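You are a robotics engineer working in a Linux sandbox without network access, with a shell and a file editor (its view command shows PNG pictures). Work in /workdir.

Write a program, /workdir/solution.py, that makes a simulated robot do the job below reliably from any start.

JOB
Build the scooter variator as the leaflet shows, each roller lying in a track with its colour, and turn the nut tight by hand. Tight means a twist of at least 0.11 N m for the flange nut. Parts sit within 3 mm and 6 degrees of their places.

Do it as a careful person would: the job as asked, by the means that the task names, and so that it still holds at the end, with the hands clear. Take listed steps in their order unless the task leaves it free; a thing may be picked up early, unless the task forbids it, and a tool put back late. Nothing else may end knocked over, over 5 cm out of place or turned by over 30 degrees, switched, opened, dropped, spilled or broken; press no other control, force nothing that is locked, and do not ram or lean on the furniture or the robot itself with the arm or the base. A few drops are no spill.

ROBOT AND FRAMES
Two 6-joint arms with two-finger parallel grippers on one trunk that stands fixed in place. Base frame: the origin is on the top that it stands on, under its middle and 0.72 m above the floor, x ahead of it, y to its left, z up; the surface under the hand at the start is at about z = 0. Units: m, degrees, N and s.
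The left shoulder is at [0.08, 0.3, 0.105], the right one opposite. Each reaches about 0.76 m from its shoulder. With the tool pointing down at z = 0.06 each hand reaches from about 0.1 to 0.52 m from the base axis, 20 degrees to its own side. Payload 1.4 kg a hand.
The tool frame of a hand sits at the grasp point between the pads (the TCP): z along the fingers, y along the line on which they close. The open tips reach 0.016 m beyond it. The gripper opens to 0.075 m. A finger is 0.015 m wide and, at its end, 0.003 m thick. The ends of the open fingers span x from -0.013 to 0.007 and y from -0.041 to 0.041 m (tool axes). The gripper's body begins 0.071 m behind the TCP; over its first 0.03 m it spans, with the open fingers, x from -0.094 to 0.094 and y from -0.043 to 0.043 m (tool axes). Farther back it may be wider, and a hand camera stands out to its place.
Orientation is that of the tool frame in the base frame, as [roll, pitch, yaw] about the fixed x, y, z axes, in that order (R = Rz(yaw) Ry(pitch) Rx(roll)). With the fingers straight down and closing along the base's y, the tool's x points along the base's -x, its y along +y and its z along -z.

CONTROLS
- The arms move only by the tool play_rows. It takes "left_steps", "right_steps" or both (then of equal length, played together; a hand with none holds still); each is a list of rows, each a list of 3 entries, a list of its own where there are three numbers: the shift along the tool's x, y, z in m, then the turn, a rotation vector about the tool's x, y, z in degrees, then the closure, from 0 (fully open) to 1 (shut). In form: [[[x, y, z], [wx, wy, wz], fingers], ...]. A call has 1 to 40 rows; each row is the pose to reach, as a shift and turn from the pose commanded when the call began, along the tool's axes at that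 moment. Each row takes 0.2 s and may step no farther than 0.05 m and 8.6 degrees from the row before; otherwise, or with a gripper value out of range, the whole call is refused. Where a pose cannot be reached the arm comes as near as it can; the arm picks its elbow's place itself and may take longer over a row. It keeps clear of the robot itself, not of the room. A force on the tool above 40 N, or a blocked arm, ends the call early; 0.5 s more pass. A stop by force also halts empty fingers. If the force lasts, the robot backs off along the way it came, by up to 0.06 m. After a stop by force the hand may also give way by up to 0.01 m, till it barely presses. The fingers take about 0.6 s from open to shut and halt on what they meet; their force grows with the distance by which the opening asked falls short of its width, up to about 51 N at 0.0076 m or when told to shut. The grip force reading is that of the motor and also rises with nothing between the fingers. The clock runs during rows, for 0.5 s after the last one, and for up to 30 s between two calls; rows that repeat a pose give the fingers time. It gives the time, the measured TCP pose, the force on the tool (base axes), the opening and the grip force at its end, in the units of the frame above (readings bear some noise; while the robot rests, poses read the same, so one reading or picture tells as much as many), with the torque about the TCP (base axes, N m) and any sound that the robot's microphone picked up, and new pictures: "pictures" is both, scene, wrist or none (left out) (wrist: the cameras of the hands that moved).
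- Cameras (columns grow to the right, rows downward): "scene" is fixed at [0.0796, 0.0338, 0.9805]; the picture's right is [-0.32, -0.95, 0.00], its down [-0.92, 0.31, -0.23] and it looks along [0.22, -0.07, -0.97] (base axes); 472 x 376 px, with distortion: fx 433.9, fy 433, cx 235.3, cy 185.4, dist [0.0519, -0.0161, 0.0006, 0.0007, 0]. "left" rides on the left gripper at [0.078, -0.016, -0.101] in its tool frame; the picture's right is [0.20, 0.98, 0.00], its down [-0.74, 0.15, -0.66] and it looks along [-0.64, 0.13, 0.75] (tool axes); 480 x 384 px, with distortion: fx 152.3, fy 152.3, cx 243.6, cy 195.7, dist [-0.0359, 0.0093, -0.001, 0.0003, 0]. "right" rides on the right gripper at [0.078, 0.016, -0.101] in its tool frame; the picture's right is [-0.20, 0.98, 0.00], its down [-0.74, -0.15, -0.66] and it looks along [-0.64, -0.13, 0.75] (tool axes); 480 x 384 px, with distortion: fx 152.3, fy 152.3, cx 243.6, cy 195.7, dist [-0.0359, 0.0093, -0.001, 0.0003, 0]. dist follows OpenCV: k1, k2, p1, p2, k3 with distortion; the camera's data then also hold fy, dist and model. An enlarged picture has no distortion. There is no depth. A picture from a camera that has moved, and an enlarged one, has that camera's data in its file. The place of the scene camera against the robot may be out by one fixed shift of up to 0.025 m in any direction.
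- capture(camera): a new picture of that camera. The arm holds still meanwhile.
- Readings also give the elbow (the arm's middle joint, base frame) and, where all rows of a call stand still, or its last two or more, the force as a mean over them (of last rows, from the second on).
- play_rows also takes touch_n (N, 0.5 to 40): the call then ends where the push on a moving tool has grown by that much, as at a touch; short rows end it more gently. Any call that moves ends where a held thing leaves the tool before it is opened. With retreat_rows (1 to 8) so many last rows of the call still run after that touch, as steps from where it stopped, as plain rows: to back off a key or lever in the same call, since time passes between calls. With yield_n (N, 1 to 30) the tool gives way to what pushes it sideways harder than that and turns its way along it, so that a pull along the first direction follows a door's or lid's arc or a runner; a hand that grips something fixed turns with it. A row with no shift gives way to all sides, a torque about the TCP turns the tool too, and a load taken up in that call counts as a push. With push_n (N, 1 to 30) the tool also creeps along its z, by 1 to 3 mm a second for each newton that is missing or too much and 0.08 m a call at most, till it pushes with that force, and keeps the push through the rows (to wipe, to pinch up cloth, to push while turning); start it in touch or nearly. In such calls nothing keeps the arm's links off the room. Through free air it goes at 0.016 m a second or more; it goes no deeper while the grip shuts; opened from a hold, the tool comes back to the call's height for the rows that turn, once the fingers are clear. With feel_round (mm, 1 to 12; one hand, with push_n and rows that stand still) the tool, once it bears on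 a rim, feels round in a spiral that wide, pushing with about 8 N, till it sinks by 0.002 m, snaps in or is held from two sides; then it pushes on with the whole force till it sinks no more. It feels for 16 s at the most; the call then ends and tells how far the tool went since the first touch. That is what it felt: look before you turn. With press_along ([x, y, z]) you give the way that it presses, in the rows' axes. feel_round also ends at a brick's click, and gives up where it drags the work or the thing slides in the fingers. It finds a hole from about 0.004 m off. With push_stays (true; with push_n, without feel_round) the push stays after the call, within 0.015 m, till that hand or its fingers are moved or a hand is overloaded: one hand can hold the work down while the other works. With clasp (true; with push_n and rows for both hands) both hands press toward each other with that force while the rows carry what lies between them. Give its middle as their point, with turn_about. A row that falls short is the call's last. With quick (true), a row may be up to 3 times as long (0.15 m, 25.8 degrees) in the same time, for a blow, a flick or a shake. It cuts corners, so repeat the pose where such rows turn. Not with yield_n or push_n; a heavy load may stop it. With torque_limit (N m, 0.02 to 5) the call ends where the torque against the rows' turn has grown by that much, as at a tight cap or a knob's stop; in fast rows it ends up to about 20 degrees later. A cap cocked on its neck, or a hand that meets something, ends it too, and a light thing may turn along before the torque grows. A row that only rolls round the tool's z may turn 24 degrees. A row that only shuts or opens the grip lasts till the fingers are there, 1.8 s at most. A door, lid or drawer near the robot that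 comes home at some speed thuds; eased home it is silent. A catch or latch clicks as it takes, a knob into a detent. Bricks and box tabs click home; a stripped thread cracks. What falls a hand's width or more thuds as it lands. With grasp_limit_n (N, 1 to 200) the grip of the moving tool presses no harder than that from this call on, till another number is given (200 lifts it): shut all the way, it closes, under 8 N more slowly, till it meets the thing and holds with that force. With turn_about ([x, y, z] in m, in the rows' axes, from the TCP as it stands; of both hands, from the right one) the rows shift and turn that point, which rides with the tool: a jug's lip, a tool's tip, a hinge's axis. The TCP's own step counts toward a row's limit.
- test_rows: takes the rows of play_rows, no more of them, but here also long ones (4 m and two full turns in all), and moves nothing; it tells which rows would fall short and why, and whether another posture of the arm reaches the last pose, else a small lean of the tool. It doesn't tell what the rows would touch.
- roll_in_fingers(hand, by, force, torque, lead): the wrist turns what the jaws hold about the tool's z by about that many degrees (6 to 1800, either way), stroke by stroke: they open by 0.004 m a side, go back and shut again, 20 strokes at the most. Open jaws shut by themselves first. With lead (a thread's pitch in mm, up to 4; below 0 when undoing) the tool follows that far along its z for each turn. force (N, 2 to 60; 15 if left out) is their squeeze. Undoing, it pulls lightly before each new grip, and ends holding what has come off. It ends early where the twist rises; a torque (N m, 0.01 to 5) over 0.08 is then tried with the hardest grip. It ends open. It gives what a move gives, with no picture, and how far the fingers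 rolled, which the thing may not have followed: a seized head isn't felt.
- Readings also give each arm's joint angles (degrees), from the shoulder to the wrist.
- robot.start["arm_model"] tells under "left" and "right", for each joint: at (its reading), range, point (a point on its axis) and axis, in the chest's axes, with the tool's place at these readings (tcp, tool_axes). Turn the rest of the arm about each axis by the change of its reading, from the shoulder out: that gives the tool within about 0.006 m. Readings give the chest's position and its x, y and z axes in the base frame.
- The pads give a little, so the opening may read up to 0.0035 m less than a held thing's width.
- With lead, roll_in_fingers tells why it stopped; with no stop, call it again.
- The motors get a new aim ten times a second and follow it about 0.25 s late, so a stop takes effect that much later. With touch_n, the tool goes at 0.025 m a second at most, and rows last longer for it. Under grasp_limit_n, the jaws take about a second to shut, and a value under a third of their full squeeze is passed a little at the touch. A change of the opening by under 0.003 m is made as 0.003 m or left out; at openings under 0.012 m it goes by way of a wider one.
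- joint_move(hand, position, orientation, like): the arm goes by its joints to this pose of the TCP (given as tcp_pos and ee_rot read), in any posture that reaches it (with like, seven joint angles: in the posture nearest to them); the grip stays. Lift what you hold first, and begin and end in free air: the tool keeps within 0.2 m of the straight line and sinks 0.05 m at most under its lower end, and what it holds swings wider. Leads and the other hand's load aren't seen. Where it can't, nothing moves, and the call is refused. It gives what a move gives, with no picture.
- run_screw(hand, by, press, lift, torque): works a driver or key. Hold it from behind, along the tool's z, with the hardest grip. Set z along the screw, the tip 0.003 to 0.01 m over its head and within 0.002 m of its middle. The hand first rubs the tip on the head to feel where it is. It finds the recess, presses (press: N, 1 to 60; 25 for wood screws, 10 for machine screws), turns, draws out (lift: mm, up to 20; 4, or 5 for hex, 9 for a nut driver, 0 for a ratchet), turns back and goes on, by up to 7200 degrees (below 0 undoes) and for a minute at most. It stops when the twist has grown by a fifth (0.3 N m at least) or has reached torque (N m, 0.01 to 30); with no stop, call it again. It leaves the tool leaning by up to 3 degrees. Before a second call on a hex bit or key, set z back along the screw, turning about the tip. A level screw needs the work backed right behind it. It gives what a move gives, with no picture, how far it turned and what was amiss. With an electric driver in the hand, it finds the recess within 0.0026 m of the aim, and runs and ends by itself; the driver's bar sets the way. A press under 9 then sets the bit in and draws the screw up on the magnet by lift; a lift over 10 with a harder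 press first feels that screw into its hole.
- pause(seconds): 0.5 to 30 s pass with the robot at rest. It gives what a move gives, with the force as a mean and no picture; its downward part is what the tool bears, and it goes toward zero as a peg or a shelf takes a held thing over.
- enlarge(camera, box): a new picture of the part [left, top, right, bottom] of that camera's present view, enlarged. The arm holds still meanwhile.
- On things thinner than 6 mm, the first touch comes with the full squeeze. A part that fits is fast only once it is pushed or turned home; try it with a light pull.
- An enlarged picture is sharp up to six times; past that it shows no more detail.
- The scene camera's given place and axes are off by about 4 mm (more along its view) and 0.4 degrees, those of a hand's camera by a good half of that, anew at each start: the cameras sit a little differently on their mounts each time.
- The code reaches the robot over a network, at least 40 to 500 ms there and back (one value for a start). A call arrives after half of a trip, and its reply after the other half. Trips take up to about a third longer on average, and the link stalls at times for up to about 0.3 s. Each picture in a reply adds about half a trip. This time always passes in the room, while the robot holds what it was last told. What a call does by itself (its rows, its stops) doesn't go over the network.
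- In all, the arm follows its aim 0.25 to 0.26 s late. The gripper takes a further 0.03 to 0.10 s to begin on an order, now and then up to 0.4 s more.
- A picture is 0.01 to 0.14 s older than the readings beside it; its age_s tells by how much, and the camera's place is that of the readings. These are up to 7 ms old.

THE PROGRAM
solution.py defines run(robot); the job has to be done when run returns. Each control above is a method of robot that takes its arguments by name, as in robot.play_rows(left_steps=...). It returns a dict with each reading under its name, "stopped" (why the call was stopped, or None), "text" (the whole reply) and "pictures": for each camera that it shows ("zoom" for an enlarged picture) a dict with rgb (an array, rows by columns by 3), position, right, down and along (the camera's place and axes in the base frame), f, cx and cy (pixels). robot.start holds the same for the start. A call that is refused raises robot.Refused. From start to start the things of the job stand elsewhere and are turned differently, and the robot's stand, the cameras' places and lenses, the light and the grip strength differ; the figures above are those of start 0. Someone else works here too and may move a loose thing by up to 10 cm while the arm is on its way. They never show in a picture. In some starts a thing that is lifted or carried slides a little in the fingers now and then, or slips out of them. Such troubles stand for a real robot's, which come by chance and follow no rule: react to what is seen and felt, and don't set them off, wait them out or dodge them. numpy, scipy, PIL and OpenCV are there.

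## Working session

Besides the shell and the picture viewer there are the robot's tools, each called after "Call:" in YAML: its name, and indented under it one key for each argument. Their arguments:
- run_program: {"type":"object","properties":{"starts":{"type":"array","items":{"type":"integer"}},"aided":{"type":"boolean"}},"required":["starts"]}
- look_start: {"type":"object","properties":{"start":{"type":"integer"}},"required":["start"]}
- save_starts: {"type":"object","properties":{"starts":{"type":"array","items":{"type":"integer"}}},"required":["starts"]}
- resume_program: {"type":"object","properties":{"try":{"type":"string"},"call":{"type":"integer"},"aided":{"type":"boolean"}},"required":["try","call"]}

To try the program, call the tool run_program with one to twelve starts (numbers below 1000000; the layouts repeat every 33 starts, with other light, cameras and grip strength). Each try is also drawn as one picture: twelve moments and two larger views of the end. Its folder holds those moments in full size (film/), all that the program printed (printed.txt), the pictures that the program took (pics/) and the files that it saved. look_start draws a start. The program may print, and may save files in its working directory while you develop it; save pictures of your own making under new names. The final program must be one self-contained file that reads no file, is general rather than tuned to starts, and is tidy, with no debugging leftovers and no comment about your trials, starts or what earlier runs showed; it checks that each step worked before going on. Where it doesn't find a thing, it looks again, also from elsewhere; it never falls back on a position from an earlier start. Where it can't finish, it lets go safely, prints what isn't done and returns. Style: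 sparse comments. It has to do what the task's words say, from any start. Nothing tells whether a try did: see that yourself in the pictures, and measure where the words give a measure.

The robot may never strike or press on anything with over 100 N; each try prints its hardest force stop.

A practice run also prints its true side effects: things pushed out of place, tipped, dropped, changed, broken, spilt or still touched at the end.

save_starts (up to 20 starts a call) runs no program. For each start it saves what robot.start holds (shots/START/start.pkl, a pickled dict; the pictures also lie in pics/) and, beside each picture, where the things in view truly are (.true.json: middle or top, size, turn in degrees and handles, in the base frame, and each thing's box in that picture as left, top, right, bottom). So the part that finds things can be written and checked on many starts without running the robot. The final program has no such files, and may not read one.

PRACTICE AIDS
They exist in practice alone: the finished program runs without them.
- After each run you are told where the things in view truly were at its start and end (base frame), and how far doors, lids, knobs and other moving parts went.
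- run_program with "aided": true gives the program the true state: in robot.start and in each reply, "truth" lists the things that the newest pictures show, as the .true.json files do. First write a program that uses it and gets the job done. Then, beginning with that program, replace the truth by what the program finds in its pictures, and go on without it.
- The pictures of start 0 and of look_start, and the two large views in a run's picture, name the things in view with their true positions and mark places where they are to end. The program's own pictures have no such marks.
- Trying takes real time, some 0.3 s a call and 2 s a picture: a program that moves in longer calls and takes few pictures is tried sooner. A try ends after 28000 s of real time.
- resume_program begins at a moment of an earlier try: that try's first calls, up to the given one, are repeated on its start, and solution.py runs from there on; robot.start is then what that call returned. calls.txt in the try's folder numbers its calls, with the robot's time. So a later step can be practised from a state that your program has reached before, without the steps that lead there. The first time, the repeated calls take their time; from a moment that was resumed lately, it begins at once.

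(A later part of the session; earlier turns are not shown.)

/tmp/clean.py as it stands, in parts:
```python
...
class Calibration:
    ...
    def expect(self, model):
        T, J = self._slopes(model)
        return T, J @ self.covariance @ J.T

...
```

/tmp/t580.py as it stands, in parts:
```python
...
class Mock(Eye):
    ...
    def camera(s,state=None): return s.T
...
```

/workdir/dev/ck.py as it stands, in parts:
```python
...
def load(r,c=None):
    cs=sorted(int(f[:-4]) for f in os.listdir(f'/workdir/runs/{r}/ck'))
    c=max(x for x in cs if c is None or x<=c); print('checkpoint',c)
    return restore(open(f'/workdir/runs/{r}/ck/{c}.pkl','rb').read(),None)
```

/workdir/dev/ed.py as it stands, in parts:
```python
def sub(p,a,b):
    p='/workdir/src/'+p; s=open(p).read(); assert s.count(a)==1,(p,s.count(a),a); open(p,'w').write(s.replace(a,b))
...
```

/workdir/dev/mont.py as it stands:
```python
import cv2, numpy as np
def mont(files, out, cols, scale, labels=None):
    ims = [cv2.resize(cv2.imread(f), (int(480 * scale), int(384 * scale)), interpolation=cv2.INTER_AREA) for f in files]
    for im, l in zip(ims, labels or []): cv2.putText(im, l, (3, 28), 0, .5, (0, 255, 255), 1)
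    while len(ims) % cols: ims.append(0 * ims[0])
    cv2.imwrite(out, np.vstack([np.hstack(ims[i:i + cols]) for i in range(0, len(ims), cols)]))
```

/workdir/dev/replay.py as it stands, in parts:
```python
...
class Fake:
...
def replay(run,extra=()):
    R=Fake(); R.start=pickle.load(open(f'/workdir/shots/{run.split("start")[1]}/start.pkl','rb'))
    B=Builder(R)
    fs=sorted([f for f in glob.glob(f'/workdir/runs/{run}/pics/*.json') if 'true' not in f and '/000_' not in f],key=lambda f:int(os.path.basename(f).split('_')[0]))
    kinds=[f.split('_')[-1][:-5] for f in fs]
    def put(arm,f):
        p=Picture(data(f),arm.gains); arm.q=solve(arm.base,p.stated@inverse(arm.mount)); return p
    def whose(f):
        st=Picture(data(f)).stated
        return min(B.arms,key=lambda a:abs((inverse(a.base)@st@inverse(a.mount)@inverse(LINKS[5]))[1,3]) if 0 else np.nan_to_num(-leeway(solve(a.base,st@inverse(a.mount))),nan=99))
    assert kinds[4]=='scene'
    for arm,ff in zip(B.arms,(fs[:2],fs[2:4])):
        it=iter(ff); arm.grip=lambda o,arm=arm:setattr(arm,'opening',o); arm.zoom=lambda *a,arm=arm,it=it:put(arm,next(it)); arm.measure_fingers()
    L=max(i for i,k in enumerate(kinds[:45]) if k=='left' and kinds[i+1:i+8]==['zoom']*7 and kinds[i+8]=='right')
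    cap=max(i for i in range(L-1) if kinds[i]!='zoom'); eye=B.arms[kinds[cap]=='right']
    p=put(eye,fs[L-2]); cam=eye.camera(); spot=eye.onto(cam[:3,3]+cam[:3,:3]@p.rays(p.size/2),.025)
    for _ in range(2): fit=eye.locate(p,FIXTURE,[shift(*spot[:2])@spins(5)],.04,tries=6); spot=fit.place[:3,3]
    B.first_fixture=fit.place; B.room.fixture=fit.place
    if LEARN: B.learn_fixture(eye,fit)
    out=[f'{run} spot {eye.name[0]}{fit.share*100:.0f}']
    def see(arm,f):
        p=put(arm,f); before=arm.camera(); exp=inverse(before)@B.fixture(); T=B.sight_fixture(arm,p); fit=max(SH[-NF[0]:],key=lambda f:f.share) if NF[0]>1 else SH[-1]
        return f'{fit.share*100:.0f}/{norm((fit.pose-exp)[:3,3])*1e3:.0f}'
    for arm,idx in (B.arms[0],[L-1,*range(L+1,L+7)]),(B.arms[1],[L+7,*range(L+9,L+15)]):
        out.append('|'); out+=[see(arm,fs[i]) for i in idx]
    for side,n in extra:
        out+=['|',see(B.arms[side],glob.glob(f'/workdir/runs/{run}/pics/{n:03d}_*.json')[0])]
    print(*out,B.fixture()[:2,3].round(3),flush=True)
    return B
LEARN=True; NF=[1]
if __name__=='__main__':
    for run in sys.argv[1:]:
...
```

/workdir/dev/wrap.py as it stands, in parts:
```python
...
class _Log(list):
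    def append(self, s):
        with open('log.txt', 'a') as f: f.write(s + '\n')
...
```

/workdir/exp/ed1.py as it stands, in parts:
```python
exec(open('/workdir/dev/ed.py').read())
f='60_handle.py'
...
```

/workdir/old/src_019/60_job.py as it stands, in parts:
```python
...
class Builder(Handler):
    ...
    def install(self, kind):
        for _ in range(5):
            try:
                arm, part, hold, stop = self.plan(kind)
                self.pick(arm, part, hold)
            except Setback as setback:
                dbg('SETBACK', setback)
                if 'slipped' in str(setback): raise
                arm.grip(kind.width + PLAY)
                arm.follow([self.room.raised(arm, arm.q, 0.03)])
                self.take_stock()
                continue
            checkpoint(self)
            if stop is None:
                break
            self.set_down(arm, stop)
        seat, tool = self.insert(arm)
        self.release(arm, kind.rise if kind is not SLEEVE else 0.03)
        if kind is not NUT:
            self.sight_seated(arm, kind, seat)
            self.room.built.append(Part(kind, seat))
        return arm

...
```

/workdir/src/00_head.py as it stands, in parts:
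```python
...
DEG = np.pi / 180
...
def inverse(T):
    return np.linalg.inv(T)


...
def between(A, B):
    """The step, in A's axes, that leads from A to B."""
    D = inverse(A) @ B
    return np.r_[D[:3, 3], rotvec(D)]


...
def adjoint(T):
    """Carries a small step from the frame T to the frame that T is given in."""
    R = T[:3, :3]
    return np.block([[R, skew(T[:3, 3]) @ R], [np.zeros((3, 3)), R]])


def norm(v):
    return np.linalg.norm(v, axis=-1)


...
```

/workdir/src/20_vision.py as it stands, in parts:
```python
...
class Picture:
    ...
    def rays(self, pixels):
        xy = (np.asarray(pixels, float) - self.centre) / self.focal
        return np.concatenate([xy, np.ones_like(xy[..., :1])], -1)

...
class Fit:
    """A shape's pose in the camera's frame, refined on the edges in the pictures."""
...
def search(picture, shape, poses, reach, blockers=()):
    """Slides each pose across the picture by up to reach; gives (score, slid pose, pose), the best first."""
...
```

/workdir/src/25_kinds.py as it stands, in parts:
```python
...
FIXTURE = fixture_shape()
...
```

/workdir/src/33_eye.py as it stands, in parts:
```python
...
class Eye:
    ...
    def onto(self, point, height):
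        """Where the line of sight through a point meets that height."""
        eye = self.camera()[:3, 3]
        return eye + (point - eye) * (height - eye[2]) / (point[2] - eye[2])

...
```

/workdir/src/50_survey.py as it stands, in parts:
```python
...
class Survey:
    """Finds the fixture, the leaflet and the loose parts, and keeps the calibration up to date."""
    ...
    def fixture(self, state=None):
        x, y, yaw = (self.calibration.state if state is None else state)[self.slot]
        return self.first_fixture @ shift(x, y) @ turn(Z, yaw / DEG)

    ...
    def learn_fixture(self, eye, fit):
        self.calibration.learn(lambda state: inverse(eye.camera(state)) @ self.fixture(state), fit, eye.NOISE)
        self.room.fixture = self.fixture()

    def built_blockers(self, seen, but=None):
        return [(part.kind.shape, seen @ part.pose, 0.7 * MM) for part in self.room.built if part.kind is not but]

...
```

```bash
cd /workdir && ls runs | grep -E "^07[23]" && ls runs/073*599* && cat runs/073*599*/printed.txt && head -70 runs/073*599*/calls.txt | cut -c1-200
```

```text
072_start585
072_start586
072_start587
072_start588
072_start589
072_start590
072_start591
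072_start592
072_start593
072_start613
072_start695
073_start594
073_start595
073_start597
073_start598
073_start599
073_start600
073_start601
073_start602
073_start603
073_start604
073_start605
calls.txt
film
film.png
pics
printed.txt
solution.py
Setback: the fixture can't be made out
Setback: the sleeve did not stay where it was put
The variator is built and its nut is tight.
1 0.9 s joint_move
2 3.3 s play_rows
3 4.3 s play_rows
4 5.6 s play_rows
5 5.9 s enlarge
6 7.5 s play_rows
7 7.8 s enlarge
8 9.0 s joint_move
9 11.1 s play_rows
10 12.1 s play_rows
11 13.5 s play_rows
12 13.8 s enlarge
13 15.3 s play_rows
14 15.6 s enlarge
15 18.4 s play_rows
16 19.4 s joint_move
17 22.0 s play_rows
18 22.9 s joint_move
19 23.2 s capture
20 23.9 s enlarge
21 33.9 s play_rows
22 34.1 s capture
23 34.7 s enlarge
24 40.9 s enlarge
25 44.4 s enlarge
26 47.7 s enlarge
27 52.5 s play_rows
28 52.8 s capture
29 53.4 s enlarge
30 55.7 s enlarge
31 59.4 s enlarge
32 62.4 s enlarge
33 68.8 s play_rows
34 69.0 s capture
35 69.6 s enlarge
36 79.9 s play_rows
37 80.9 s joint_move
38 84.5 s play_rows
39 84.7 s enlarge
40 85.5 s capture
41 88.3 s play_rows
42 88.5 s enlarge
43 94.5 s play_rows
44 94.8 s enlarge
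45 98.0 s play_rows
46 98.2 s enlarge
47 104.0 s play_rows
48 104.3 s enlarge
49 106.5 s play_rows
50 106.7 s enlarge
51 111.7 s play_rows
52 112.0 s enlarge
53 116.2 s play_rows
54 117.1 s joint_move
55 121.3 s play_rows
56 121.6 s enlarge
57 122.5 s capture
58 126.0 s play_rows
59 126.2 s enlarge
60 130.5 s play_rows
61 130.7 s enlarge
62 133.5 s play_rows
63 133.7 s enlarge
64 137.4 s play_rows
65 137.7 s enlarge
66 141.3 s play_rows
67 141.6 s enlarge
68 144.9 s play_rows
69 145.2 s enlarge
70 151.7 s play_rows
```

```bash
cd /workdir && cat dev/ck.py dev/pics.py && cat src/30_kinematics.py
```

```text
exec(open('/workdir/dev/lib.py').read())
import os,time
run=None
_w=open('/workdir/dev/wrap.py').read().replace('Fit.__init__ = _init','')
exec(_w[:_w.index('_run = run')])
def dbg(*a): print(*a)
def load(r,c=None):
    cs=sorted(int(f[:-4]) for f in os.listdir(f'/workdir/runs/{r}/ck'))
    c=max(x for x in cs if c is None or x<=c); print('checkpoint',c)
    return restore(open(f'/workdir/runs/{r}/ck/{c}.pkl','rb').read(),None)
import sys, cv2, numpy as np, glob
out, cols, w, run = sys.argv[1], int(sys.argv[2]), int(sys.argv[3]), sys.argv[4]
ims = []
for n in sys.argv[5:]:
    for f in sorted(glob.glob(f'/workdir/runs/{run}/pics/{int(n):03d}_*.png')):
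        im = cv2.imread(f)
        if 'scene' not in f: im = np.ascontiguousarray(im[::-1, ::-1])
        im = cv2.resize(im, (w, int(w * .8)), interpolation=cv2.INTER_AREA); im = ((im / 255.) ** .75 * 255).astype(np.uint8)
        cv2.putText(im, n, (3, 14), 0, .5, (0, 255, 255), 1); ims.append(im)
while len(ims) % cols: ims.append(0 * ims[0])
cv2.imwrite(out, np.vstack([np.hstack(ims[i:i + cols]) for i in range(0, len(ims), cols)]))
# ---------------------------------------------------------------- kinematics

# Joints: base turn, shoulder, elbow, wrist pitch, wrist yaw, roll; degrees, the same way round on both arms.
LOW = np.array([-145, -88, -58, -88, -88, -118.0])
HIGH = np.array([145, 118, 85, 88, 88, 118.0])
AXES = [Z, Y, Y, Y, -Z, X]
LINKS = [shift(0.02), shift(z=0.264), shift(0.245, 0, 0.06), shift(0.074), pose(),
         shift(0.1662, 0, -0.044) @ turn(Y, 90)]


def chain(base, q):
    """The frames of the six joints and of the tool."""
    frames, T = [], base
    for i in range(6):
        frames.append(T @ turn(AXES[i], q[..., i]))
        T = frames[-1] @ LINKS[i]
    return frames + [T]


def solve(base, tool):
    """Joint angles for a tool pose; NaN where it is too far off."""
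    wrist = inverse(base) @ tool @ inverse(LINKS[5])
    swing = heading(wrist[..., :3, 3])
    wrist = shift(-LINKS[0][0, 3]) @ turn(Z, -swing) @ wrist
    pitch = np.arctan2(-wrist[..., 2, 0], wrist[..., 0, 0])
    yaw = -np.arcsin(wrist[..., 1, 0].clip(-1, 1)) / DEG
    roll = heading((turn(Z, yaw) @ turn(Y, -pitch / DEG) @ wrist)[..., 1:3, 1])
    out, up = wrist[..., 0, 3] - LINKS[3][0, 3] * np.cos(pitch), wrist[..., 2, 3] + LINKS[3][0, 3] * np.sin(pitch)
    upper, fore = norm(LINKS[1][:3, 3]), norm(LINKS[2][:3, 3])
    cosine = (out ** 2 + up ** 2 - upper ** 2 - fore ** 2) / (2 * upper * fore)
    bend = np.where(np.abs(cosine) < 1, np.arccos(cosine.clip(-1, 1)), np.nan)
    shoulder = (np.arctan2(out, up) - np.arctan2(fore * np.sin(bend), upper + fore * np.cos(bend))) / DEG
    elbow = (bend - np.arctan2(LINKS[2][0, 3], LINKS[2][2, 3])) / DEG
    return np.stack([swing, shoulder, elbow, pitch / DEG - shoulder - elbow, yaw, roll], -1)


def leeway(q):
    """Degrees to the nearest joint limit."""
    return np.nan_to_num(np.minimum(q - LOW, HIGH - q).min(-1), nan=-99)


class Linkage:
    """Where an arm truly is for its readings: joint offsets, sag, the base's and the camera's seat."""
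    SAG = np.array([0, 1.5, -1, 10, 11, 0])
    DOUBT = np.r_[[2.5] * 6, 0, 1.5, 2, 5, 6, 8, [3 * MM] * 3, [0.8 * DEG] * 3, [2 * MM] * 3, [0.3 * DEG] * 3]

    def __init__(self, base, mount, errors):
        self.offsets, self.sag = errors[:6], self.SAG + errors[6:12]
        self.base, self.mount = base @ motion(errors[12:18]), mount @ motion(errors[18:])

    def _bend(self, q):
        frames = chain(pose(), q)
        weight = (frames[6] @ shift(-0.02, 0, -0.12))[..., :3, 3]
        levers = [(np.cross(Z, weight - frame[..., :3, 3]) * (frame[..., :3, :3] @ axis)).sum(-1)
                  for frame, axis in zip(frames, AXES)]
        return self.offsets + self.sag * np.stack(levers, -1)

    def frames(self, q):
        return chain(self.base, q + self._bend(q))

    def tool(self, q):
        return self.frames(q)[-1]

    def joints(self, tool):
        q = solve(self.base, tool)
        return q - self._bend(q - self._bend(q))


class Calibration:
    """A Kalman filter. A model is a function that gives a pose in a camera's frame for a state."""

    def __init__(self):
        self.state, self.covariance = np.zeros(0), np.zeros((0, 0))

    def enrol(self, doubt):
        n = len(self.state)
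        self.state = np.r_[self.state, 0 * doubt]
        self.covariance = np.pad(self.covariance, (0, len(doubt))) + np.diag(np.r_[np.zeros(n), doubt ** 2])
        return slice(n, len(self.state))

    def _slopes(self, model):
        T = model(self.state)
        return T, np.array([between(T, model(self.state + e)) / 1e-5 for e in 1e-5 * np.eye(len(self.state))]).T

    def expect(self, model):
        T, J = self._slopes(model)
        return T, J @ self.covariance @ J.T

    def learn(self, model, fit, noise):
        """noise is what the model leaves unexplained, as a covariance in the camera's frame."""
        carry = adjoint(inverse(fit.pose))
        weight = fit.weight(carry @ noise @ carry.T)
        before = self.state
        for _ in range(2):
            T, J = self._slopes(model)
            gain = self.covariance @ J.T @ np.linalg.solve(np.eye(6) + weight @ J @ self.covariance @ J.T, weight)
            self.state = before + gain @ (between(T, fit.pose) + J @ (self.state - before))
        self.covariance -= gain @ J @ self.covariance
        self.covariance = (self.covariance + self.covariance.T) / 2
```

```bash
cd /workdir && ls runs/073_start599/pics | grep png | head -50 | tr '\n' ' '; sed -n 1,40p runs/073_start599/calls.txt >/dev/null; python dev/pics.py view/z.png 4 400 073_start599 $(ls runs/073_start599/pics | grep png | sed -n 4,43p | cut -d_ -f1 | sed -n '1,4p;18,29p')
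```

```text
000_left.png 000_right.png 000_scene.png 006_zoom.png 008_zoom.png 014_zoom.png 016_zoom.png 022_scene.png 023_zoom.png 026_right.png 027_zoom.png 028_zoom.png 030_zoom.png 031_zoom.png 034_right.png 036_zoom.png 037_zoom.png 038_zoom.png 040_zoom.png 043_right.png 044_zoom.png 049_zoom.png 050_left.png 053_zoom.png 056_zoom.png 058_zoom.png 061_zoom.png 063_zoom.png 066_zoom.png 071_zoom.png 072_right.png 074_zoom.png 077_zoom.png 079_zoom.png 082_zoom.png 084_zoom.png 087_zoom.png 091_zoom.png 092_scene.png 093_zoom.png 094_zoom.png 095_zoom.png 096_zoom.png 097_zoom.png 098_zoom.png 099_zoom.png 100_zoom.png 1010_zoom.png 1011_zoom.png 101_zoom.png 
```

View /workdir/view/z.png

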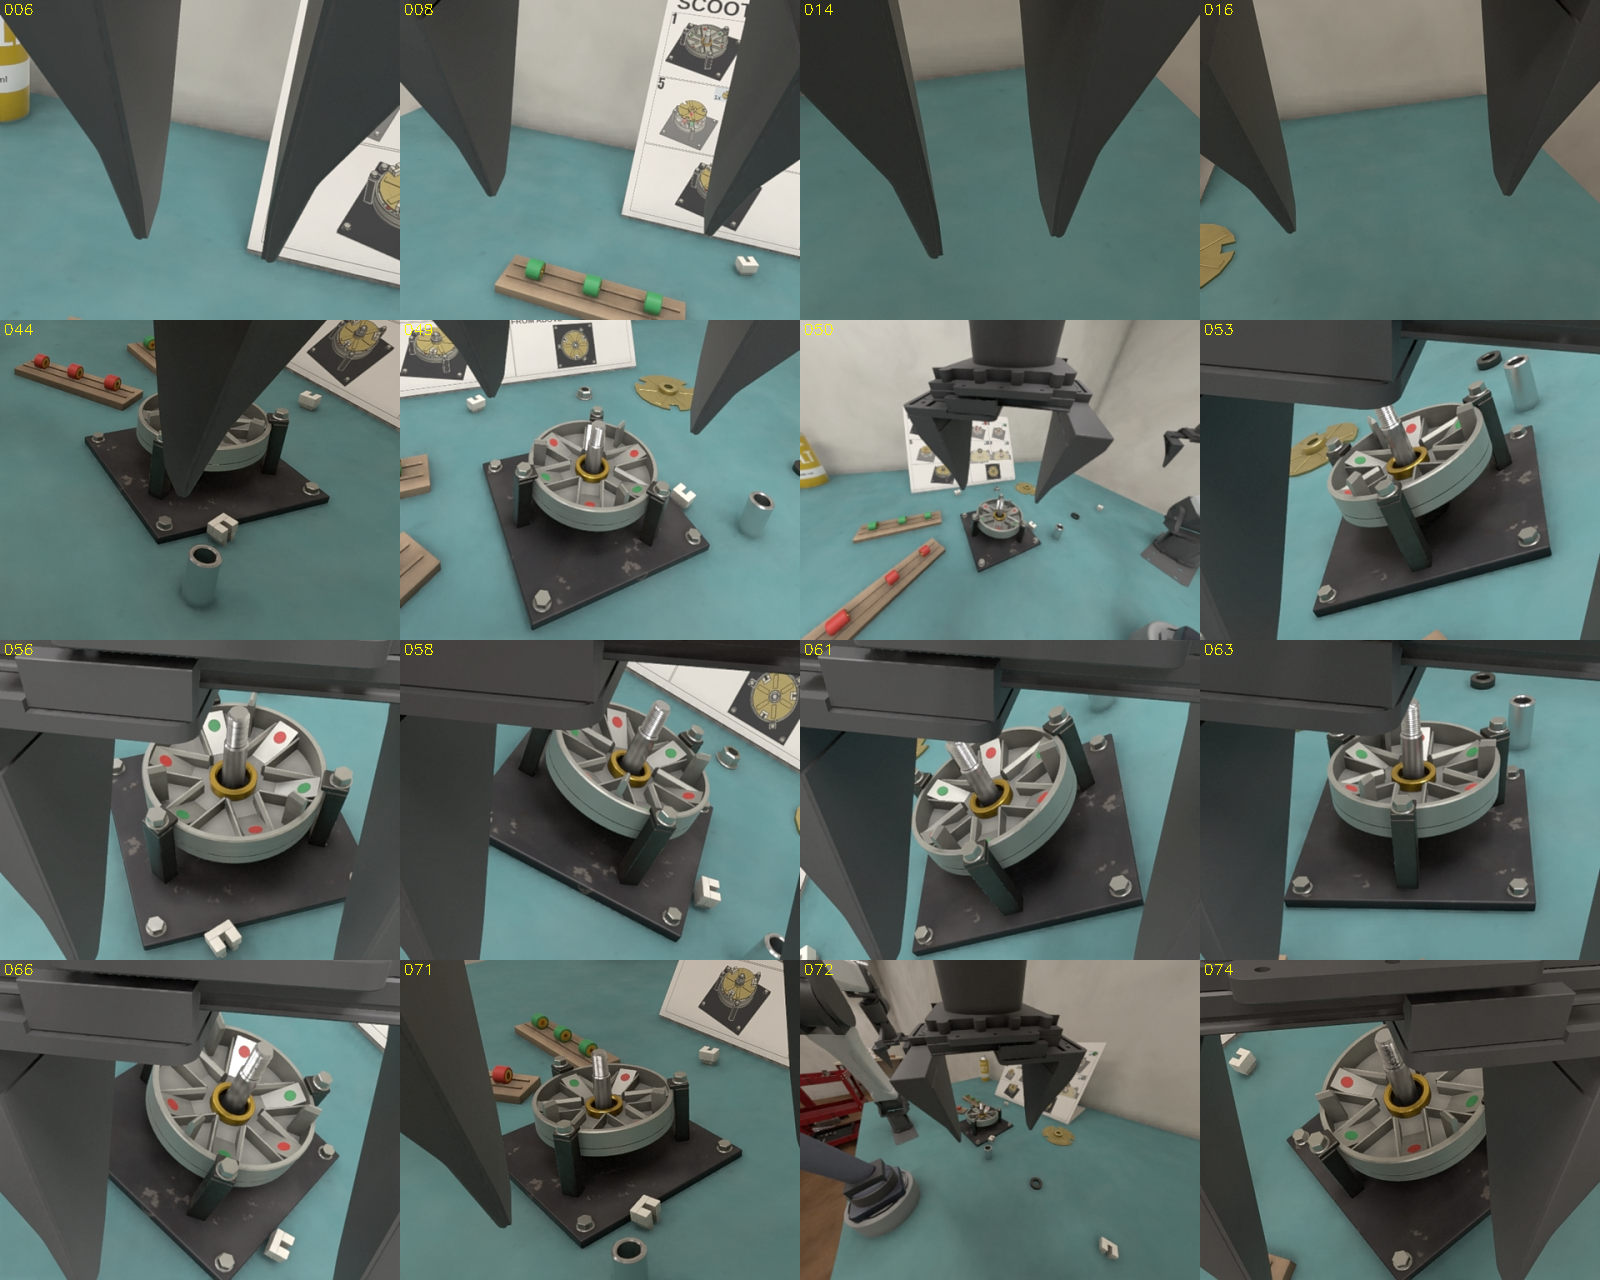

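```bash
cd /workdir && cat dev/lib.py dev/ed.py && grep -n "sight_fixture" -r src && cat > dev/t599.py <<'E'
import sys
sys.argv=['x']
exec(open('/workdir/dev/replay.py').read().replace("if __name__=='__main__':","if 0:"))
def sight(self, eye, picture):
    T, covariance = self.calibration.expect(lambda state: inverse(eye.camera(state)) @ self.fixture(state))
    carry = adjoint(inverse(T))
    covariance = 4 * (covariance + carry @ eye.NOISE @ carry.T)
    blockers, reach = eye.blockers(), 1.5 * np.sqrt(np.trace(covariance[:3, :3]))
    sd=np.sqrt(np.diag(covariance))
    for _, start, _ in search(picture, FIXTURE, [T], reach, blockers + self.built_blockers(T)):
        log=[]
        for k in range(4):
            fit = Fit([picture], FIXTURE, start, T, covariance, blockers + self.built_blockers(start), reach=7)
            start=fit.pose; d=between(T,fit.pose)
            log.append('%.2f [%s | %s]'%(fit.share,(d[:3]*1e3).round(),(d[3:]/DEG).round(1)))
        print(eye.name,'sd',(sd[:3]*1e3).round(),(sd[3:]/DEG).round(1),*log,sep='\n   ')
        if fit.share > 0.5 and fit.count > 40:
            self.learn_fixture(eye, fit)
            return eye.camera() @ fit.pose
Survey.sight_fixture=sight
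replay('073_start599')
E
python dev/t599.py 2>&1 | head -60
```

```text
import glob,pickle,sys,json,os
sys.path.insert(0,'/workdir/dev')
from mont import mont
for _f in sorted(glob.glob('/workdir/src/*.py')): exec(compile(open(_f).read(),_f,'exec'))
np.set_printoptions(precision=3,suppress=True,linewidth=170)
def overlay(pic,items,scale=2,crop=None,flip=True,gamma=.7):
    im=cv2.resize(((pic.rgb/255).clip(0,1)**gamma*255).astype(np.uint8),None,fx=scale,fy=scale,interpolation=cv2.INTER_CUBIC)
    for it in items:
        shape,T=it[:2]; bl=it[2] if len(it)>2 else ()
        P,N=pic.outline(shape,T,bl)
        if not len(P): continue
        uv=pic.project(apply(T,P)); _,o,w=pic.match(shape,T,bl,1.5)
        for p,oo,ww in zip(uv,o,w):
            cv2.circle(im,tuple(np.round(((p+.5)*scale-.5)*16).astype(int)),20,(255,255,0) if ww>.1 and abs(oo)<1 else (255,0,255),-1,cv2.LINE_AA,4)
    if crop is not None:
        c,h=crop; c=np.clip(np.array(c)*scale,h*scale,np.array(im.shape[1::-1])-h*scale).astype(int); h=int(h*scale); im=im[c[1]-h:c[1]+h,c[0]-h:c[0]+h]
    return np.ascontiguousarray(im[::-1,::-1]) if flip else im
def calibrate(build,p,free,obs,rounds=(4,3,2,2,1.5),fixedpose=False,sig=1.5):
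    """obs: list of dict(pic,T,prior,cov,bl). Alternates pose fits with a Schur step on the sizes."""
    p=dict(p);p0=dict(p)
    for reach in rounds:
        counts=[]; orig=Shape._samples
        def rec(self,l):
            t=orig(self,l); counts.append(t); return t
        Shape._samples=rec; S=build(p); alt=[]
        for k in free:
            it=iter(counts); Shape._samples=lambda self,l: next(it); alt.append(build({**p,k:p[k]+.01}))
        Shape._samples=orig
        H=np.eye(len(free))/sig**2; g=np.array([p0[k]-p[k] for k in free])/sig**2; res=[]
        for o in obs:
            f=Fit([o['pic']],S,o['T'],o['prior'],o['cov'],o.get('bl',()),reach); o['T']=T=f.pose; o['fit']=f; pic=o['pic']
            P,N=pic.outline(S,T,o.get('bl',())); 
            if not len(P): continue
            J,off,w=pic.match(S,T,o.get('bl',()),reach); eye=inverse(T)[:3,3]; allP=S.edges(eye)[0]
            from scipy.spatial import cKDTree
            idx=cKDTree(allP).query(P)[1]
            B=np.array([((a.edges(eye)[0][idx]-P)*J[:,:3]).sum(1)/.01 for a in alt]).T
            w=w/.5**2; A=J.T@(J*w[:,None])+np.linalg.inv(o['cov']); C=J.T@(B*w[:,None]); gp=J.T@(w*off)+np.linalg.inv(o['cov'])@between(T,o['prior'])
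            H+=B.T@(B*w[:,None])-C.T@np.linalg.solve(A,C); g+=B.T@(w*off)-C.T@np.linalg.solve(A,gp); res.append(np.sqrt((w*off**2).sum()/(w.sum()+1e-9)))
        d=np.linalg.solve(H,g)
        for k,x in zip(free,d): p[k]=float(p[k]+x)
    sd=np.sqrt(np.diag(np.linalg.inv(H)))
    print('rms',np.mean(res).round(2),'share',np.round([o['fit'].share for o in obs],2))
    print(', '.join(f'{k}={p[k]:.2f}'+(f'(±{s:.1f})' if s>.15 else '') for k,s in zip(free,sd)))
    return p
def finger0(side):
    s=Shape(1)
    s.hull([[x,side*y,z] for x,y,z in [(7,0,16),(-4,0,16),(7,2.5,16),(-4,2.5,16),(7,0,-65),(-75,0,-65),(7,8,-8),(-25,8,-8)]])
    s.hull([[x,side*y,z] for x,y,z in [(7,0,-8),(-25,0,-8),(7,8,-8),(-25,8,-8),(7,0,-65),(-90,0,-65),(7,35,-65),(-90,35,-65)]])
    return s
def readT(r,h): return pose(Rotation.from_euler('xyz',r[h+'_ee_rot'],degrees=True).as_matrix(),r[h+'_tcp_pos'])
def sub(p,a,b):
    p='/workdir/src/'+p; s=open(p).read(); assert s.count(a)==1,(p,s.count(a),a); open(p,'w').write(s.replace(a,b))
def span(p,a,b,new):
    """replace from marker a up to (not including) marker b"""
    p='/workdir/src/'+p; s=open(p).read(); i=s.index(a); j=s.index(b,i) if b else len(s); open(p,'w').write(s[:i]+new+s[j:])
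src/50_survey.py:252:    def sight_fixture(self, eye, picture):
src/50_survey.py:286:                self.sight_fixture(arm, arm.zoom(middle, 0.13 if len(taken) == 1 else 0.1))
src/50_survey.py:332:        return self.sight_fixture(self.scene, self.scene.zoom(middle, 0.13)) is not None
src/70_job.py:84:        fixture = self.sight_fixture(arm, arm.zoom(apply(self.fixture(), 0.055 * Z), 0.08))
left
   sd
   [62. 57. 45.]
   [7.  7.5 9.7]
   0.42 [[  4.   5. -11.] | [ 0.9  1.7 -3.3]]
   0.80 [[  6.   5. -11.] | [ 3.9  2.  -4.7]]
   0.80 [[  6.   5. -11.] | [ 3.9  2.  -4.7]]
   0.80 [[  6.   5. -11.] | [ 3.9  2.  -4.7]]
left
   sd
   [11. 15.  8.]
   [1.5 1.4 0.4]
   0.78 [[-6. -6. -2.] | [-0.   0.2  0. ]]
   0.78 [[-6. -6. -2.] | [-0.   0.2  0. ]]
   0.78 [[-6. -6. -2.] | [-0.   0.2  0. ]]
   0.78 [[-6. -6. -2.] | [-0.   0.2  0. ]]
left
   sd
   [4. 3. 4.]
   [0.8 0.7 0.3]
   0.80 [[ 1. -2. -0.] | [-0.5  0.3 -0.2]]
   0.80 [[ 1. -2. -0.] | [-0.5  0.3 -0.2]]
   0.80 [[ 1. -2. -0.] | [-0.5  0.3 -0.2]]
   0.80 [[ 1. -2. -0.] | [-0.5  0.3 -0.2]]
left
   sd
   [2. 3. 3.]
   [0.5 0.4 0.3]
   0.72 [[ 2. -0.  0.] | [-0.3  0.  -0. ]]
   0.72 [[ 2. -0.  0.] | [-0.3  0.  -0. ]]
   0.72 [[ 2. -0.  0.] | [-0.3  0.  -0. ]]
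   0.72 [[ 2. -0.  0.] | [-0.3  0.  -0. ]]
left
   sd
   [2. 2. 1.]
   [0.4 0.4 0.3]
   0.83 [[ 0. -0.  0.] | [-0.3  0.   0. ]]
   0.82 [[ 0. -0.  0.] | [-0.3  0.   0. ]]
   0.83 [[ 0. -0.  0.] | [-0.3  0.   0. ]]
   0.82 [[ 0. -0.  0.] | [-0.3  0.   0. ]]
left
   sd
   [2. 1. 2.]
   [0.3 0.3 0.2]
   0.77 [[ 1. -0.  0.] | [-0.  -0.2 -0. ]]
   0.77 [[ 1. -0.  0.] | [-0.  -0.2 -0. ]]
   0.77 [[ 1. -0.  0.] | [-0.  -0.2 -0. ]]
   0.77 [[ 1. -0.  0.] | [-0.  -0.2 -0. ]]
left
   sd
   [1. 2. 1.]
   [0.3 0.3 0.2]
   0.77 [[-1. -1. -0.] | [-0.  -0.  -0.1]]
   0.77 [[-1. -1. -0.] | [-0.  -0.  -0.1]]
   0.77 [[-1. -1. -0.] | [-0.  -0.  -0.1]]
   0.77 [[-0. -1. -0.] | [-0.  -0.  -0.1]]
right
   sd
   [5. 7. 6.]
   [0.7 0.8 0.4]
```

```bash
cd /workdir && python - <<'E'
exec(open('/workdir/dev/ed.py').read())
sub('50_survey.py','''            fit = Fit([picture], FIXTURE, start, T, covariance, blockers + self.built_blockers(start), reach=7)
''','''            for _ in range(5):
                fit = Fit([picture], FIXTURE, start, T, covariance, blockers + self.built_blockers(start), reach=7)
                if norm(between(start, fit.pose)[3:]) < 0.5 * DEG:
                    break
                start = fit.pose
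''')
E
sed -i 's/\[(1,136)\] if .599. in run else \[\]/[]/' dev/replay.py
R=$(ls runs | grep -E "^07[23]" | grep -v -E "613|695|605")
(python dev/replay.py $(echo "$R" | head -10) > /tmp/r1.txt 2>&1 &  python dev/replay.py $(echo "$R" | tail -n +11) > /tmp/r2.txt 2>&1; wait); cat /tmp/r1.txt /tmp/r2.txt; sed -n 60,130p src/70_job.py
```

```text
072_start585 spot r78 | 75/11 66/5 67/3 65/2 72/1 72/2 77/1 | 76/3 80/7 70/2 71/1 66/2 72/2 77/2 [0.24 0.1 ]
072_start586 spot r63 | 77/9 73/8 76/2 78/2 79/2 72/1 76/1 | 84/6 81/21 73/3 77/7 73/4 81/3 78/3 [ 0.29 -0.01]
072_start587 spot r78 | 83/14 67/6 69/3 79/3 77/0 68/2 77/1 | 80/1 74/7 73/2 73/3 73/1 75/2 77/1 [0.29 0.  ]
072_start588 spot r62 | 78/10 78/4 75/6 61/0 76/1 60/2 73/1 | 51/5 78/11 78/9 70/0 78/6 75/8 80/4 [0.3  0.09]
072_start589 spot r81 | 70/30 77/7 73/1 68/2 72/1 70/1 75/1 | 80/2 78/3 80/4 78/2 76/2 83/2 70/2 [ 0.29 -0.1 ]
072_start590 spot r72 | 84/12 69/2 82/5 75/1 78/1 77/1 77/0 | 68/4 72/8 66/2 60/2 72/2 71/1 68/2 [0.24 0.15]
072_start591 spot r84 | 82/18 84/9 79/2 76/3 80/1 88/1 83/2 | 84/3 74/3 79/1 74/3 78/1 79/2 77/1 [0.25 0.04]
072_start592 spot r73 | 78/16 70/2 67/2 76/3 78/2 71/1 74/2 | 74/1 65/2 61/1 66/2 70/1 65/3 64/1 [ 0.3 -0. ]
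072_start593 spot r67 | 79/28 86/10 85/2 79/1 77/0 86/2 85/1 | 77/2 83/15 75/3 70/3 74/1 73/2 80/2 [0.29 0.1 ]
073_start594 spot r27 | 27/393 27/543 27/593 27/545 27/617 27/661 27/476 | 27/559 27/663 27/584 27/605 27/611 27/658 27/698 [ 0.69 -0.46]
073_start595 spot r80 | 64/10 74/7 78/10 69/3 70/3 79/3 64/4 | 77/1 67/2 60/1 63/0 67/1 63/1 70/2 [0.29 0.05]
073_start597 spot r84 | 80/27 67/6 77/4 68/1 70/1 71/2 75/1 | 86/1 84/4 77/2 82/3 84/1 81/1 87/1 [ 0.3  -0.01]
073_start598 spot r82 | 83/6 73/4 80/2 71/1 79/1 80/1 80/1 | 77/1 75/5 72/2 74/2 73/2 77/1 74/1 [0.3  0.05]
073_start599 spot r79 | 80/14 78/9 80/3 72/2 83/0 77/1 77/1 | 77/5 73/8 69/2 71/1 67/2 73/1 79/0 [0.3  0.09]
073_start600 spot r35 | 22/175 22/399 14/121 14/337 15/148 36/62 24/113 | 34/42 19/112 17/77 17/373 17/183 17/403 17/274 [ 0.57 -0.08]
073_start601 spot r82 | 81/14 72/4 81/4 76/2 73/1 76/1 61/3 | 82/1 71/3 68/2 71/3 72/2 68/1 69/1 [ 0.3  -0.01]
073_start602 spot r31 | 30/349 30/702 30/606 30/531 30/620 30/572 30/689 | 30/652 30/761 30/715 30/833 30/728 30/773 30/687 [ 0.73 -0.44]
073_start603 spot r83 | 74/35 79/5 73/2 77/3 74/2 71/1 80/1 | 85/6 81/3 75/2 80/2 74/3 76/0 79/3 [ 0.28 -0.  ]
073_start604 spot r81 | 78/24 63/5 77/4 81/2 78/2 81/1 75/1 | 82/3 72/3 70/2 78/2 73/1 67/2 73/1 [ 0.3 -0.2]
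                way.cost += later[key]
            best = cheapest([best, way])
        self.room.loose.append(part)
        return best

    def plan(self, kind):
        parts = [part for part in self.room.loose if part.kind is kind]
        if not parts:
            self.absent = []
            raise Setback(f"no {kind.name} is to be seen")
        parts = list(filter(self.in_fixture, parts)) or parts
        onward = {arm: self.seat_costs(arm, kind, kind.grips[0].holds)[1].min(0) for arm in self.arms}
        way = cheapest(self.direct(part, onward) for part in parts)
        for part in parts:
            if way.cost > 7 and way.stop is None:
                way = cheapest([way, self.relay(part, onward)])
        if np.isinf(way.cost):
            for part in parts:
                self.forget(part)
            raise Setback(f"the {kind.name} is out of reach")
        dbg('plan', kind.name, '%.1f' % way.cost, way.arm.name, 'lean', lean(way.part.pose @ way.hold).round(), 'tilt', kind.tilt(way.part.pose).round(), *(['RELAY', way.stop[:2, 3], kind.tilt(way.stop).round(), lean(way.stop @ way.hold).round()] if way.stop is not None else []))
        return way

    def look_at_fixture(self, arm):
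        fixture = self.sight_fixture(arm, arm.zoom(apply(self.fixture(), 0.055 * Z), 0.08))
        if fixture is None:
            raise Setback("the fixture can't be made out")
        return fixture

    def line_up(self, arm, seat, bias):
        """Brings the held part just over its seat, bias off along the view. Gives the tool's pose in the seat."""
        kind = arm.load.kind
        for attempt in range(4):
            self.sight_load(arm)
            goal, held = self.look_at_fixture(arm) @ seat, arm.load.pose
            goal = goal @ turn(kind.axis, between(goal, arm.tool() @ held)[3:] @ kind.axis / DEG)
            tool = shift(*bias * unit((goal - arm.camera())[:3, 3] * [1, 1, 0])) @ goal @ inverse(held)
            foot, above = held[:3, 3], shift(z=kind.mouth + 0.003) @ tool
            miss = arm.miss(above, foot)[0]
            dbg('aim', kind.name, miss * 1e3, between(above, arm.tool())[3:] / DEG, arm.q.round())
            if attempt and norm(miss[:2]) < 0.7 * MM and norm(between(above, arm.tool())[3:]) < 1.5 * DEG:
                break
            arm.glide(above)
            arm.settle(above, foot, 0.4 * MM)
        if norm(arm.miss(above, foot)[0][:2]) > 1.5 * MM:
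            raise Setback(f"the {kind.name} doesn't line up with its seat")
        return tool

    def insert(self, arm):
        """Brings the held part into a seat and gives that seat."""
        kind = arm.load.kind
        seats, costs = self.seat_costs(arm, kind, inverse(arm.load.pose)[None])
        if np.isinf(costs.min()):
            raise Setback(f"the {kind.name} can't reach its seat as it is held")
        seat = seats[costs.argmin()]
        over = shift(z=kind.drop + kind.rise)
        self.travel(arm, arm.linkage().joints(over @ self.fixture() @ seat @ inverse(arm.load.pose)))
        for bias, lag in (0, 18), (0, 24), (1.2, 30), (-1.2, 30), (2.4, 30), (-2.4, 30):
            tool = self.line_up(arm, seat, bias * MM)
            foot = arm.load.pose[:3, 3]
            short = arm.lower(shift(z=max(kind.drop, kind.mouth - 0.006)) @ tool, foot)
            dbg('entered', kind.name, '%.1f' % (short * 1e3), *[m * 1e3 for m in arm.miss(tool, foot)])
            if short < 4 * MM:
                short = arm.press(shift(z=kind.drop or -0.003) @ tool, foot, lag * MM)
                dbg('lowered', kind.name, '%.1f' % (short * 1e3), *[m * 1e3 for m in arm.miss(tool, foot)])
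                if short < (2 if kind.drop else 5.5) * MM:
                    return min(self.seats(kind), key=lambda plain: norm((plain - seat)[:3, 3]))
            dbg('BLOCKED', kind.name, bias)
            arm.glide(over @ tool)
        raise Setback(f"the {kind.name} doesn't go into its seat")
```

```bash
cd /workdir && python - <<'E'
import json,glob
f=glob.glob('/workdir/shots/594/**/*scene*.true.json',recursive=True); print(f)
d=json.load(open(f[0])); print(json.dumps(d)[:1200])
E
```

```text
['/workdir/shots/594/pics/000_scene.true.json']
{"time_s": 0.0, "things": [{"name": "long steel sleeve", "centre": [0.471, -0.087, 0.019], "size": [0.021, 0.021, 0.039], "yaw": -13.0, "tilt": 0, "foot_top_z": [0.0, 0.039], "box": [211, 107, 221, 123]}, {"name": "red roller", "centre": [0.264, 0.239, 0.019], "size": [0.018, 0.018, 0.014], "yaw": -172.0, "tilt": 90, "foot_top_z": [0.01, 0.028], "box": [130, 259, 141, 270]}, {"name": "red roller", "centre": [0.271, 0.184, 0.019], "size": [0.018, 0.018, 0.014], "yaw": -172.0, "tilt": 90, "foot_top_z": [0.01, 0.028], "box": [151, 242, 161, 252]}, {"name": "red roller", "centre": [0.279, 0.13, 0.019], "size": [0.018, 0.018, 0.014], "yaw": -172.0, "tilt": 90, "foot_top_z": [0.01, 0.028], "box": [171, 226, 181, 236]}, {"name": "green roller", "centre": [0.375, 0.282, 0.019], "size": [0.018, 0.018, 0.014], "yaw": -161.0, "tilt": 90, "foot_top_z": [0.01, 0.028], "box": [88, 226, 98, 236]}, {"name": "green roller", "centre": [0.392, 0.23, 0.019], "size": [0.018, 0.018, 0.014], "yaw": -161.0, "tilt": 90, "foot_top_z": [0.01, 0.028], "box": [106, 207, 116, 217]}, {"name": "green roller", "centre": [0.41, 0.178, 0.019], "size": [0.018, 0.018, 0.014], "yaw": -161.0, "tilt": 90, "foot_top_z": [
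```

```bash
cd /workdir && python - <<'E'
import json,glob
for s in (594,600,602,588):
  for f in glob.glob(f'/workdir/shots/{s}/pics/*.true.json'):
    d=json.load(open(f)); print(s,f[-20:],[(t['name'],t['centre'],t['yaw']) for t in d['things'] if 'fix' in t['name'] or 'pulley' in t['name'] or 'variator' in t['name']])
print(sorted({t['name'] for t in d['things']}))
E
python dev/pics.py view/z.png 6 260 073_start594 $(ls runs/073_start594/pics | grep -E '^[0-9]{3}_.*png' | sed -n 8,25p | cut -d_ -f1)
```

```text
594 /000_scene.true.json []
594 /000_right.true.json []
594 s/000_left.true.json []
600 /000_scene.true.json []
600 /000_right.true.json []
600 s/000_left.true.json []
602 /000_scene.true.json []
602 /000_right.true.json []
602 s/000_left.true.json []
588 /000_scene.true.json []
588 /000_right.true.json []
588 s/000_left.true.json []
['belt spray can', 'flange nut', 'green roller', 'grooved roller strip', 'leaflet', 'long steel sleeve', 'notched ramp plate', 'red roller', 'short black spacer', 'white slide piece']
```

View /workdir/view/z.png

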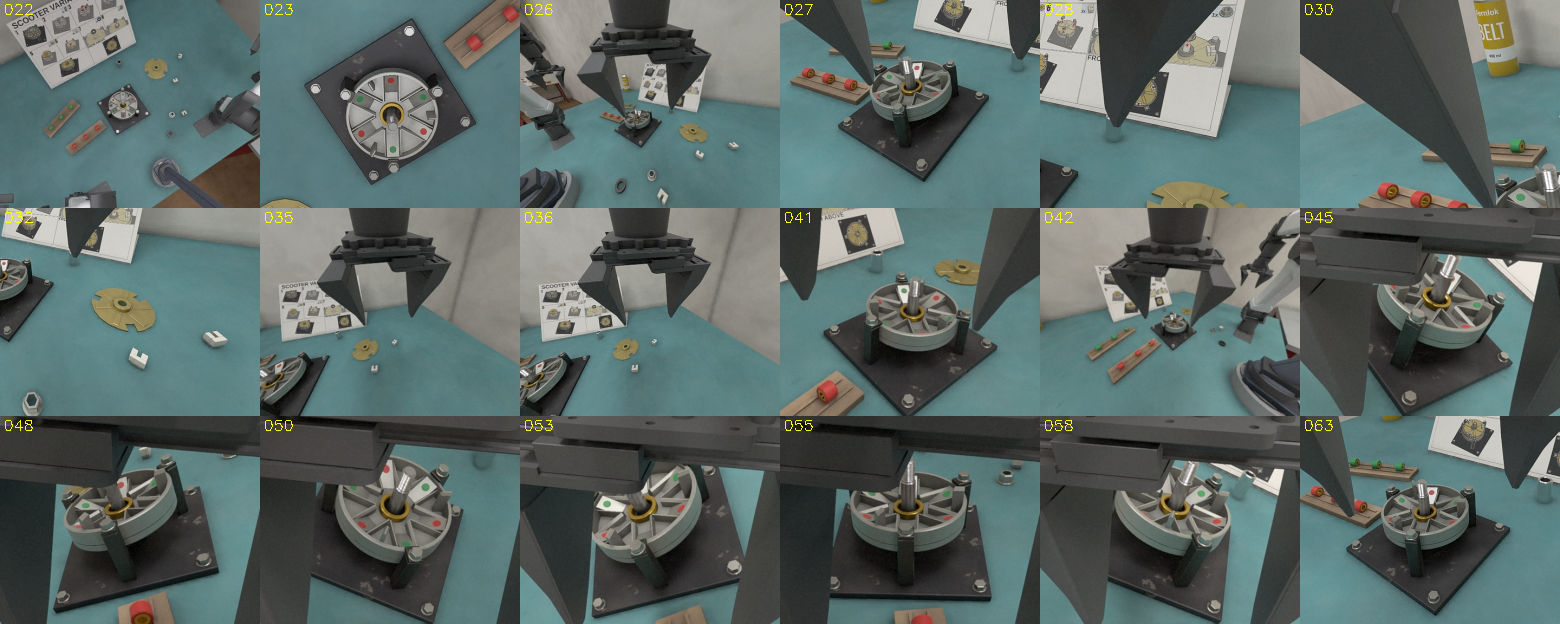

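```bash
cd /workdir && python - <<'E'
s=open('dev/replay.py').read()
s=s.replace("p=put(eye,fs[L-2]); cam=eye.camera(); spot=eye.onto(cam[:3,3]+cam[:3,:3]@p.rays(p.size/2),.025)",
"a=B.arms[0]; p=put(a,fs[L-1]); cam=a.camera(); spot=a.onto(cam[:3,3]+cam[:3,:3]@p.rays(p.size/2),.03); p=put(eye,fs[L-2])")
s=s.replace("LEARN=True;","LEARN=os.environ.get('LEARN','1')=='1';")
open('dev/replay.py','w').write(s)
E
R=$(ls runs | grep -E "^07[23]" | grep -v -E "613|695|605")
(LEARN=1 python dev/replay.py $R > /tmp/r1.txt 2>&1 &  LEARN=0 python dev/replay.py $R > /tmp/r2.txt 2>&1; wait); cat /tmp/r1.txt; echo; cat /tmp/r2.txt
```

```text
072_start585 spot r78 | 75/11 66/5 67/3 65/2 72/1 72/2 77/1 | 76/3 80/8 70/2 71/1 66/2 72/2 77/2 [0.24 0.1 ]
072_start586 spot r62 | 77/9 73/9 76/2 78/2 79/2 72/1 76/1 | 84/6 81/22 73/3 77/7 73/4 81/3 78/3 [ 0.29 -0.01]
072_start587 spot r78 | 83/14 67/6 69/3 79/3 77/0 68/2 77/1 | 80/1 74/7 73/2 73/3 73/1 75/2 77/1 [0.29 0.  ]
072_start588 spot r62 | 78/10 78/4 75/6 61/0 76/1 60/2 73/1 | 51/5 78/11 78/9 70/0 78/6 75/8 80/4 [0.3 0.1]
072_start589 spot r80 | 70/31 77/6 73/1 68/2 72/1 70/1 75/1 | 78/1 78/5 80/3 77/2 76/2 83/2 70/2 [ 0.29 -0.1 ]
072_start590 spot r72 | 84/12 69/2 82/5 75/1 78/1 77/1 77/0 | 68/4 72/8 66/2 60/2 72/2 71/1 68/2 [0.24 0.15]
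072_start591 spot r77 | 82/17 84/9 79/2 76/3 80/1 88/1 83/2 | 84/3 74/5 79/1 74/3 78/1 78/2 77/1 [0.25 0.04]
072_start592 spot r73 | 78/16 70/2 67/2 76/3 78/2 71/1 74/2 | 74/1 65/2 61/1 66/2 70/1 66/3 64/1 [ 0.3 -0. ]
072_start593 spot r69 | 79/26 86/9 85/2 80/1 77/0 86/3 85/1 | 77/2 83/12 75/3 69/2 74/1 73/2 81/1 [0.29 0.1 ]
073_start594 spot r73 | 79/17 62/3 75/3 75/2 72/1 72/1 64/1 | 59/8 86/8 80/9 78/2 79/4 81/1 81/1 [ 0.3 -0. ]
073_start595 spot r80 | 64/10 74/7 78/10 69/3 70/3 79/3 64/4 | 77/1 67/2 60/1 63/0 67/1 63/1 70/2 [0.29 0.05]
073_start597 spot r84 | 80/27 67/6 77/4 68/1 70/1 71/2 75/1 | 86/1 84/4 77/2 82/3 84/1 80/1 87/1 [ 0.3  -0.01]
073_start598 spot r82 | 83/6 73/4 80/2 71/1 79/1 80/1 80/1 | 77/1 75/5 72/2 74/2 73/2 77/1 74/1 [0.3  0.05]
073_start599 spot r77 | 80/14 78/9 80/3 72/2 83/0 77/1 77/1 | 77/5 73/9 69/2 71/1 67/2 73/1 79/0 [0.3  0.09]
073_start600 spot r68 | 76/6 69/9 66/2 75/3 75/2 73/0 73/1 | 80/7 73/5 68/1 73/1 76/1 70/1 77/2 [ 0.29 -0.  ]
073_start601 spot r82 | 81/14 72/4 81/4 76/2 73/1 76/1 61/3 | 82/1 71/3 68/2 71/3 72/2 68/1 69/1 [ 0.3  -0.01]
073_start602 spot r71 | 81/24 76/16 79/2 65/2 77/3 75/0 81/1 | 76/18 53/27 63/4 68/4 71/4 76/3 77/4 [0.3  0.05]
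073_start603 spot r83 | 74/35 80/5 73/2 77/3 74/2 71/1 80/1 | 85/6 81/3 75/2 79/2 74/3 77/0 79/3 [ 0.28 -0.  ]
073_start604 spot r81 | 78/24 63/5 77/4 81/2 78/2 81/1 75/1 | 82/3 72/3 70/2 78/2 73/1 67/2 73/1 [ 0.3 -0.2]

072_start585 spot r78 | 75/16 66/6 67/3 65/2 72/1 72/2 77/1 | 76/29 80/11 69/1 71/2 67/2 72/2 77/2 [0.24 0.09]
072_start586 spot r62 | 58/24 74/11 76/5 79/8 79/2 73/1 74/5 | 84/29 80/12 73/2 77/1 73/2 81/2 78/2 [ 0.29 -0.01]
072_start587 spot r78 | 83/13 67/9 69/3 79/3 77/0 68/2 76/1 | 80/3 74/3 74/2 73/3 73/1 75/2 77/1 [0.29 0.  ]
072_start588 spot r62 | 78/39 78/4 75/5 61/0 76/1 60/2 73/1 | 80/18 78/5 80/1 71/2 79/1 76/1 81/1 [0.3 0.1]
072_start589 spot r80 | 70/41 77/14 73/1 68/2 72/1 70/1 75/1 | 33/29 77/34 80/10 78/2 76/2 83/2 70/1 [ 0.28 -0.1 ]
072_start590 spot r72 | 84/4 69/2 82/5 75/1 77/1 77/1 77/0 | 68/11 72/5 66/2 60/2 71/2 71/1 68/1 [0.24 0.15]
072_start591 spot r77 | 44/17 84/31 80/4 76/1 81/0 88/0 83/1 | 83/27 74/4 79/1 74/3 78/0 78/2 77/1 [0.25 0.04]
072_start592 spot r73 | 78/13 70/2 67/2 76/3 78/2 71/1 74/2 | 74/8 66/4 61/1 67/2 70/1 65/2 64/1 [ 0.3 -0. ]
072_start593 spot r69 | 80/42 86/8 85/2 80/1 77/0 86/3 85/1 | 77/31 82/5 75/1 70/2 74/1 73/1 81/1 [0.29 0.1 ]
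073_start594 spot r73 | 79/37 62/4 75/3 75/2 72/1 72/1 64/1 | 86/35 86/5 80/2 77/3 79/1 81/2 81/0 [0.31 0.  ]
073_start595 spot r80 | 64/24 74/9 78/10 69/3 70/3 79/3 63/4 | 77/34 67/10 60/1 63/1 67/1 63/1 70/2 [0.29 0.05]
073_start597 spot r84 | 80/21 67/11 77/4 68/1 70/1 71/2 75/1 | 86/36 84/8 77/2 82/3 84/1 80/1 87/1 [ 0.3  -0.01]
073_start598 spot r82 | 83/6 74/5 79/2 71/2 79/1 80/1 80/1 | 78/4 75/6 72/4 74/2 73/2 77/1 74/1 [0.3  0.05]
073_start599 spot r77 | 80/25 78/9 80/3 72/2 83/0 77/1 77/1 | 77/40 73/2 69/4 71/2 68/2 73/1 79/1 [0.3  0.09]
073_start600 spot r68 | 76/5 69/12 66/2 75/3 75/2 73/0 73/1 | 80/11 73/5 68/2 73/1 75/2 70/1 76/1 [ 0.29 -0.  ]
073_start601 spot r82 | 81/12 72/9 81/4 76/2 72/1 76/1 61/3 | 82/24 70/1 68/2 71/3 72/1 69/2 69/0 [ 0.3  -0.01]
073_start602 spot r71 | 65/52 76/12 80/9 64/1 76/3 75/2 80/2 | 76/24 80/16 64/3 66/2 71/1 76/1 77/1 [0.3  0.05]
073_start603 spot r83 | 74/55 80/6 73/2 77/3 74/2 71/1 80/1 | 85/36 81/5 75/2 79/2 74/3 77/1 79/3 [ 0.28 -0.  ]
073_start604 spot r81 | 78/31 63/7 77/4 81/2 78/2 81/1 75/1 | 82/27 72/7 70/2 78/2 73/1 67/2 73/1 [ 0.3 -0.2]
```

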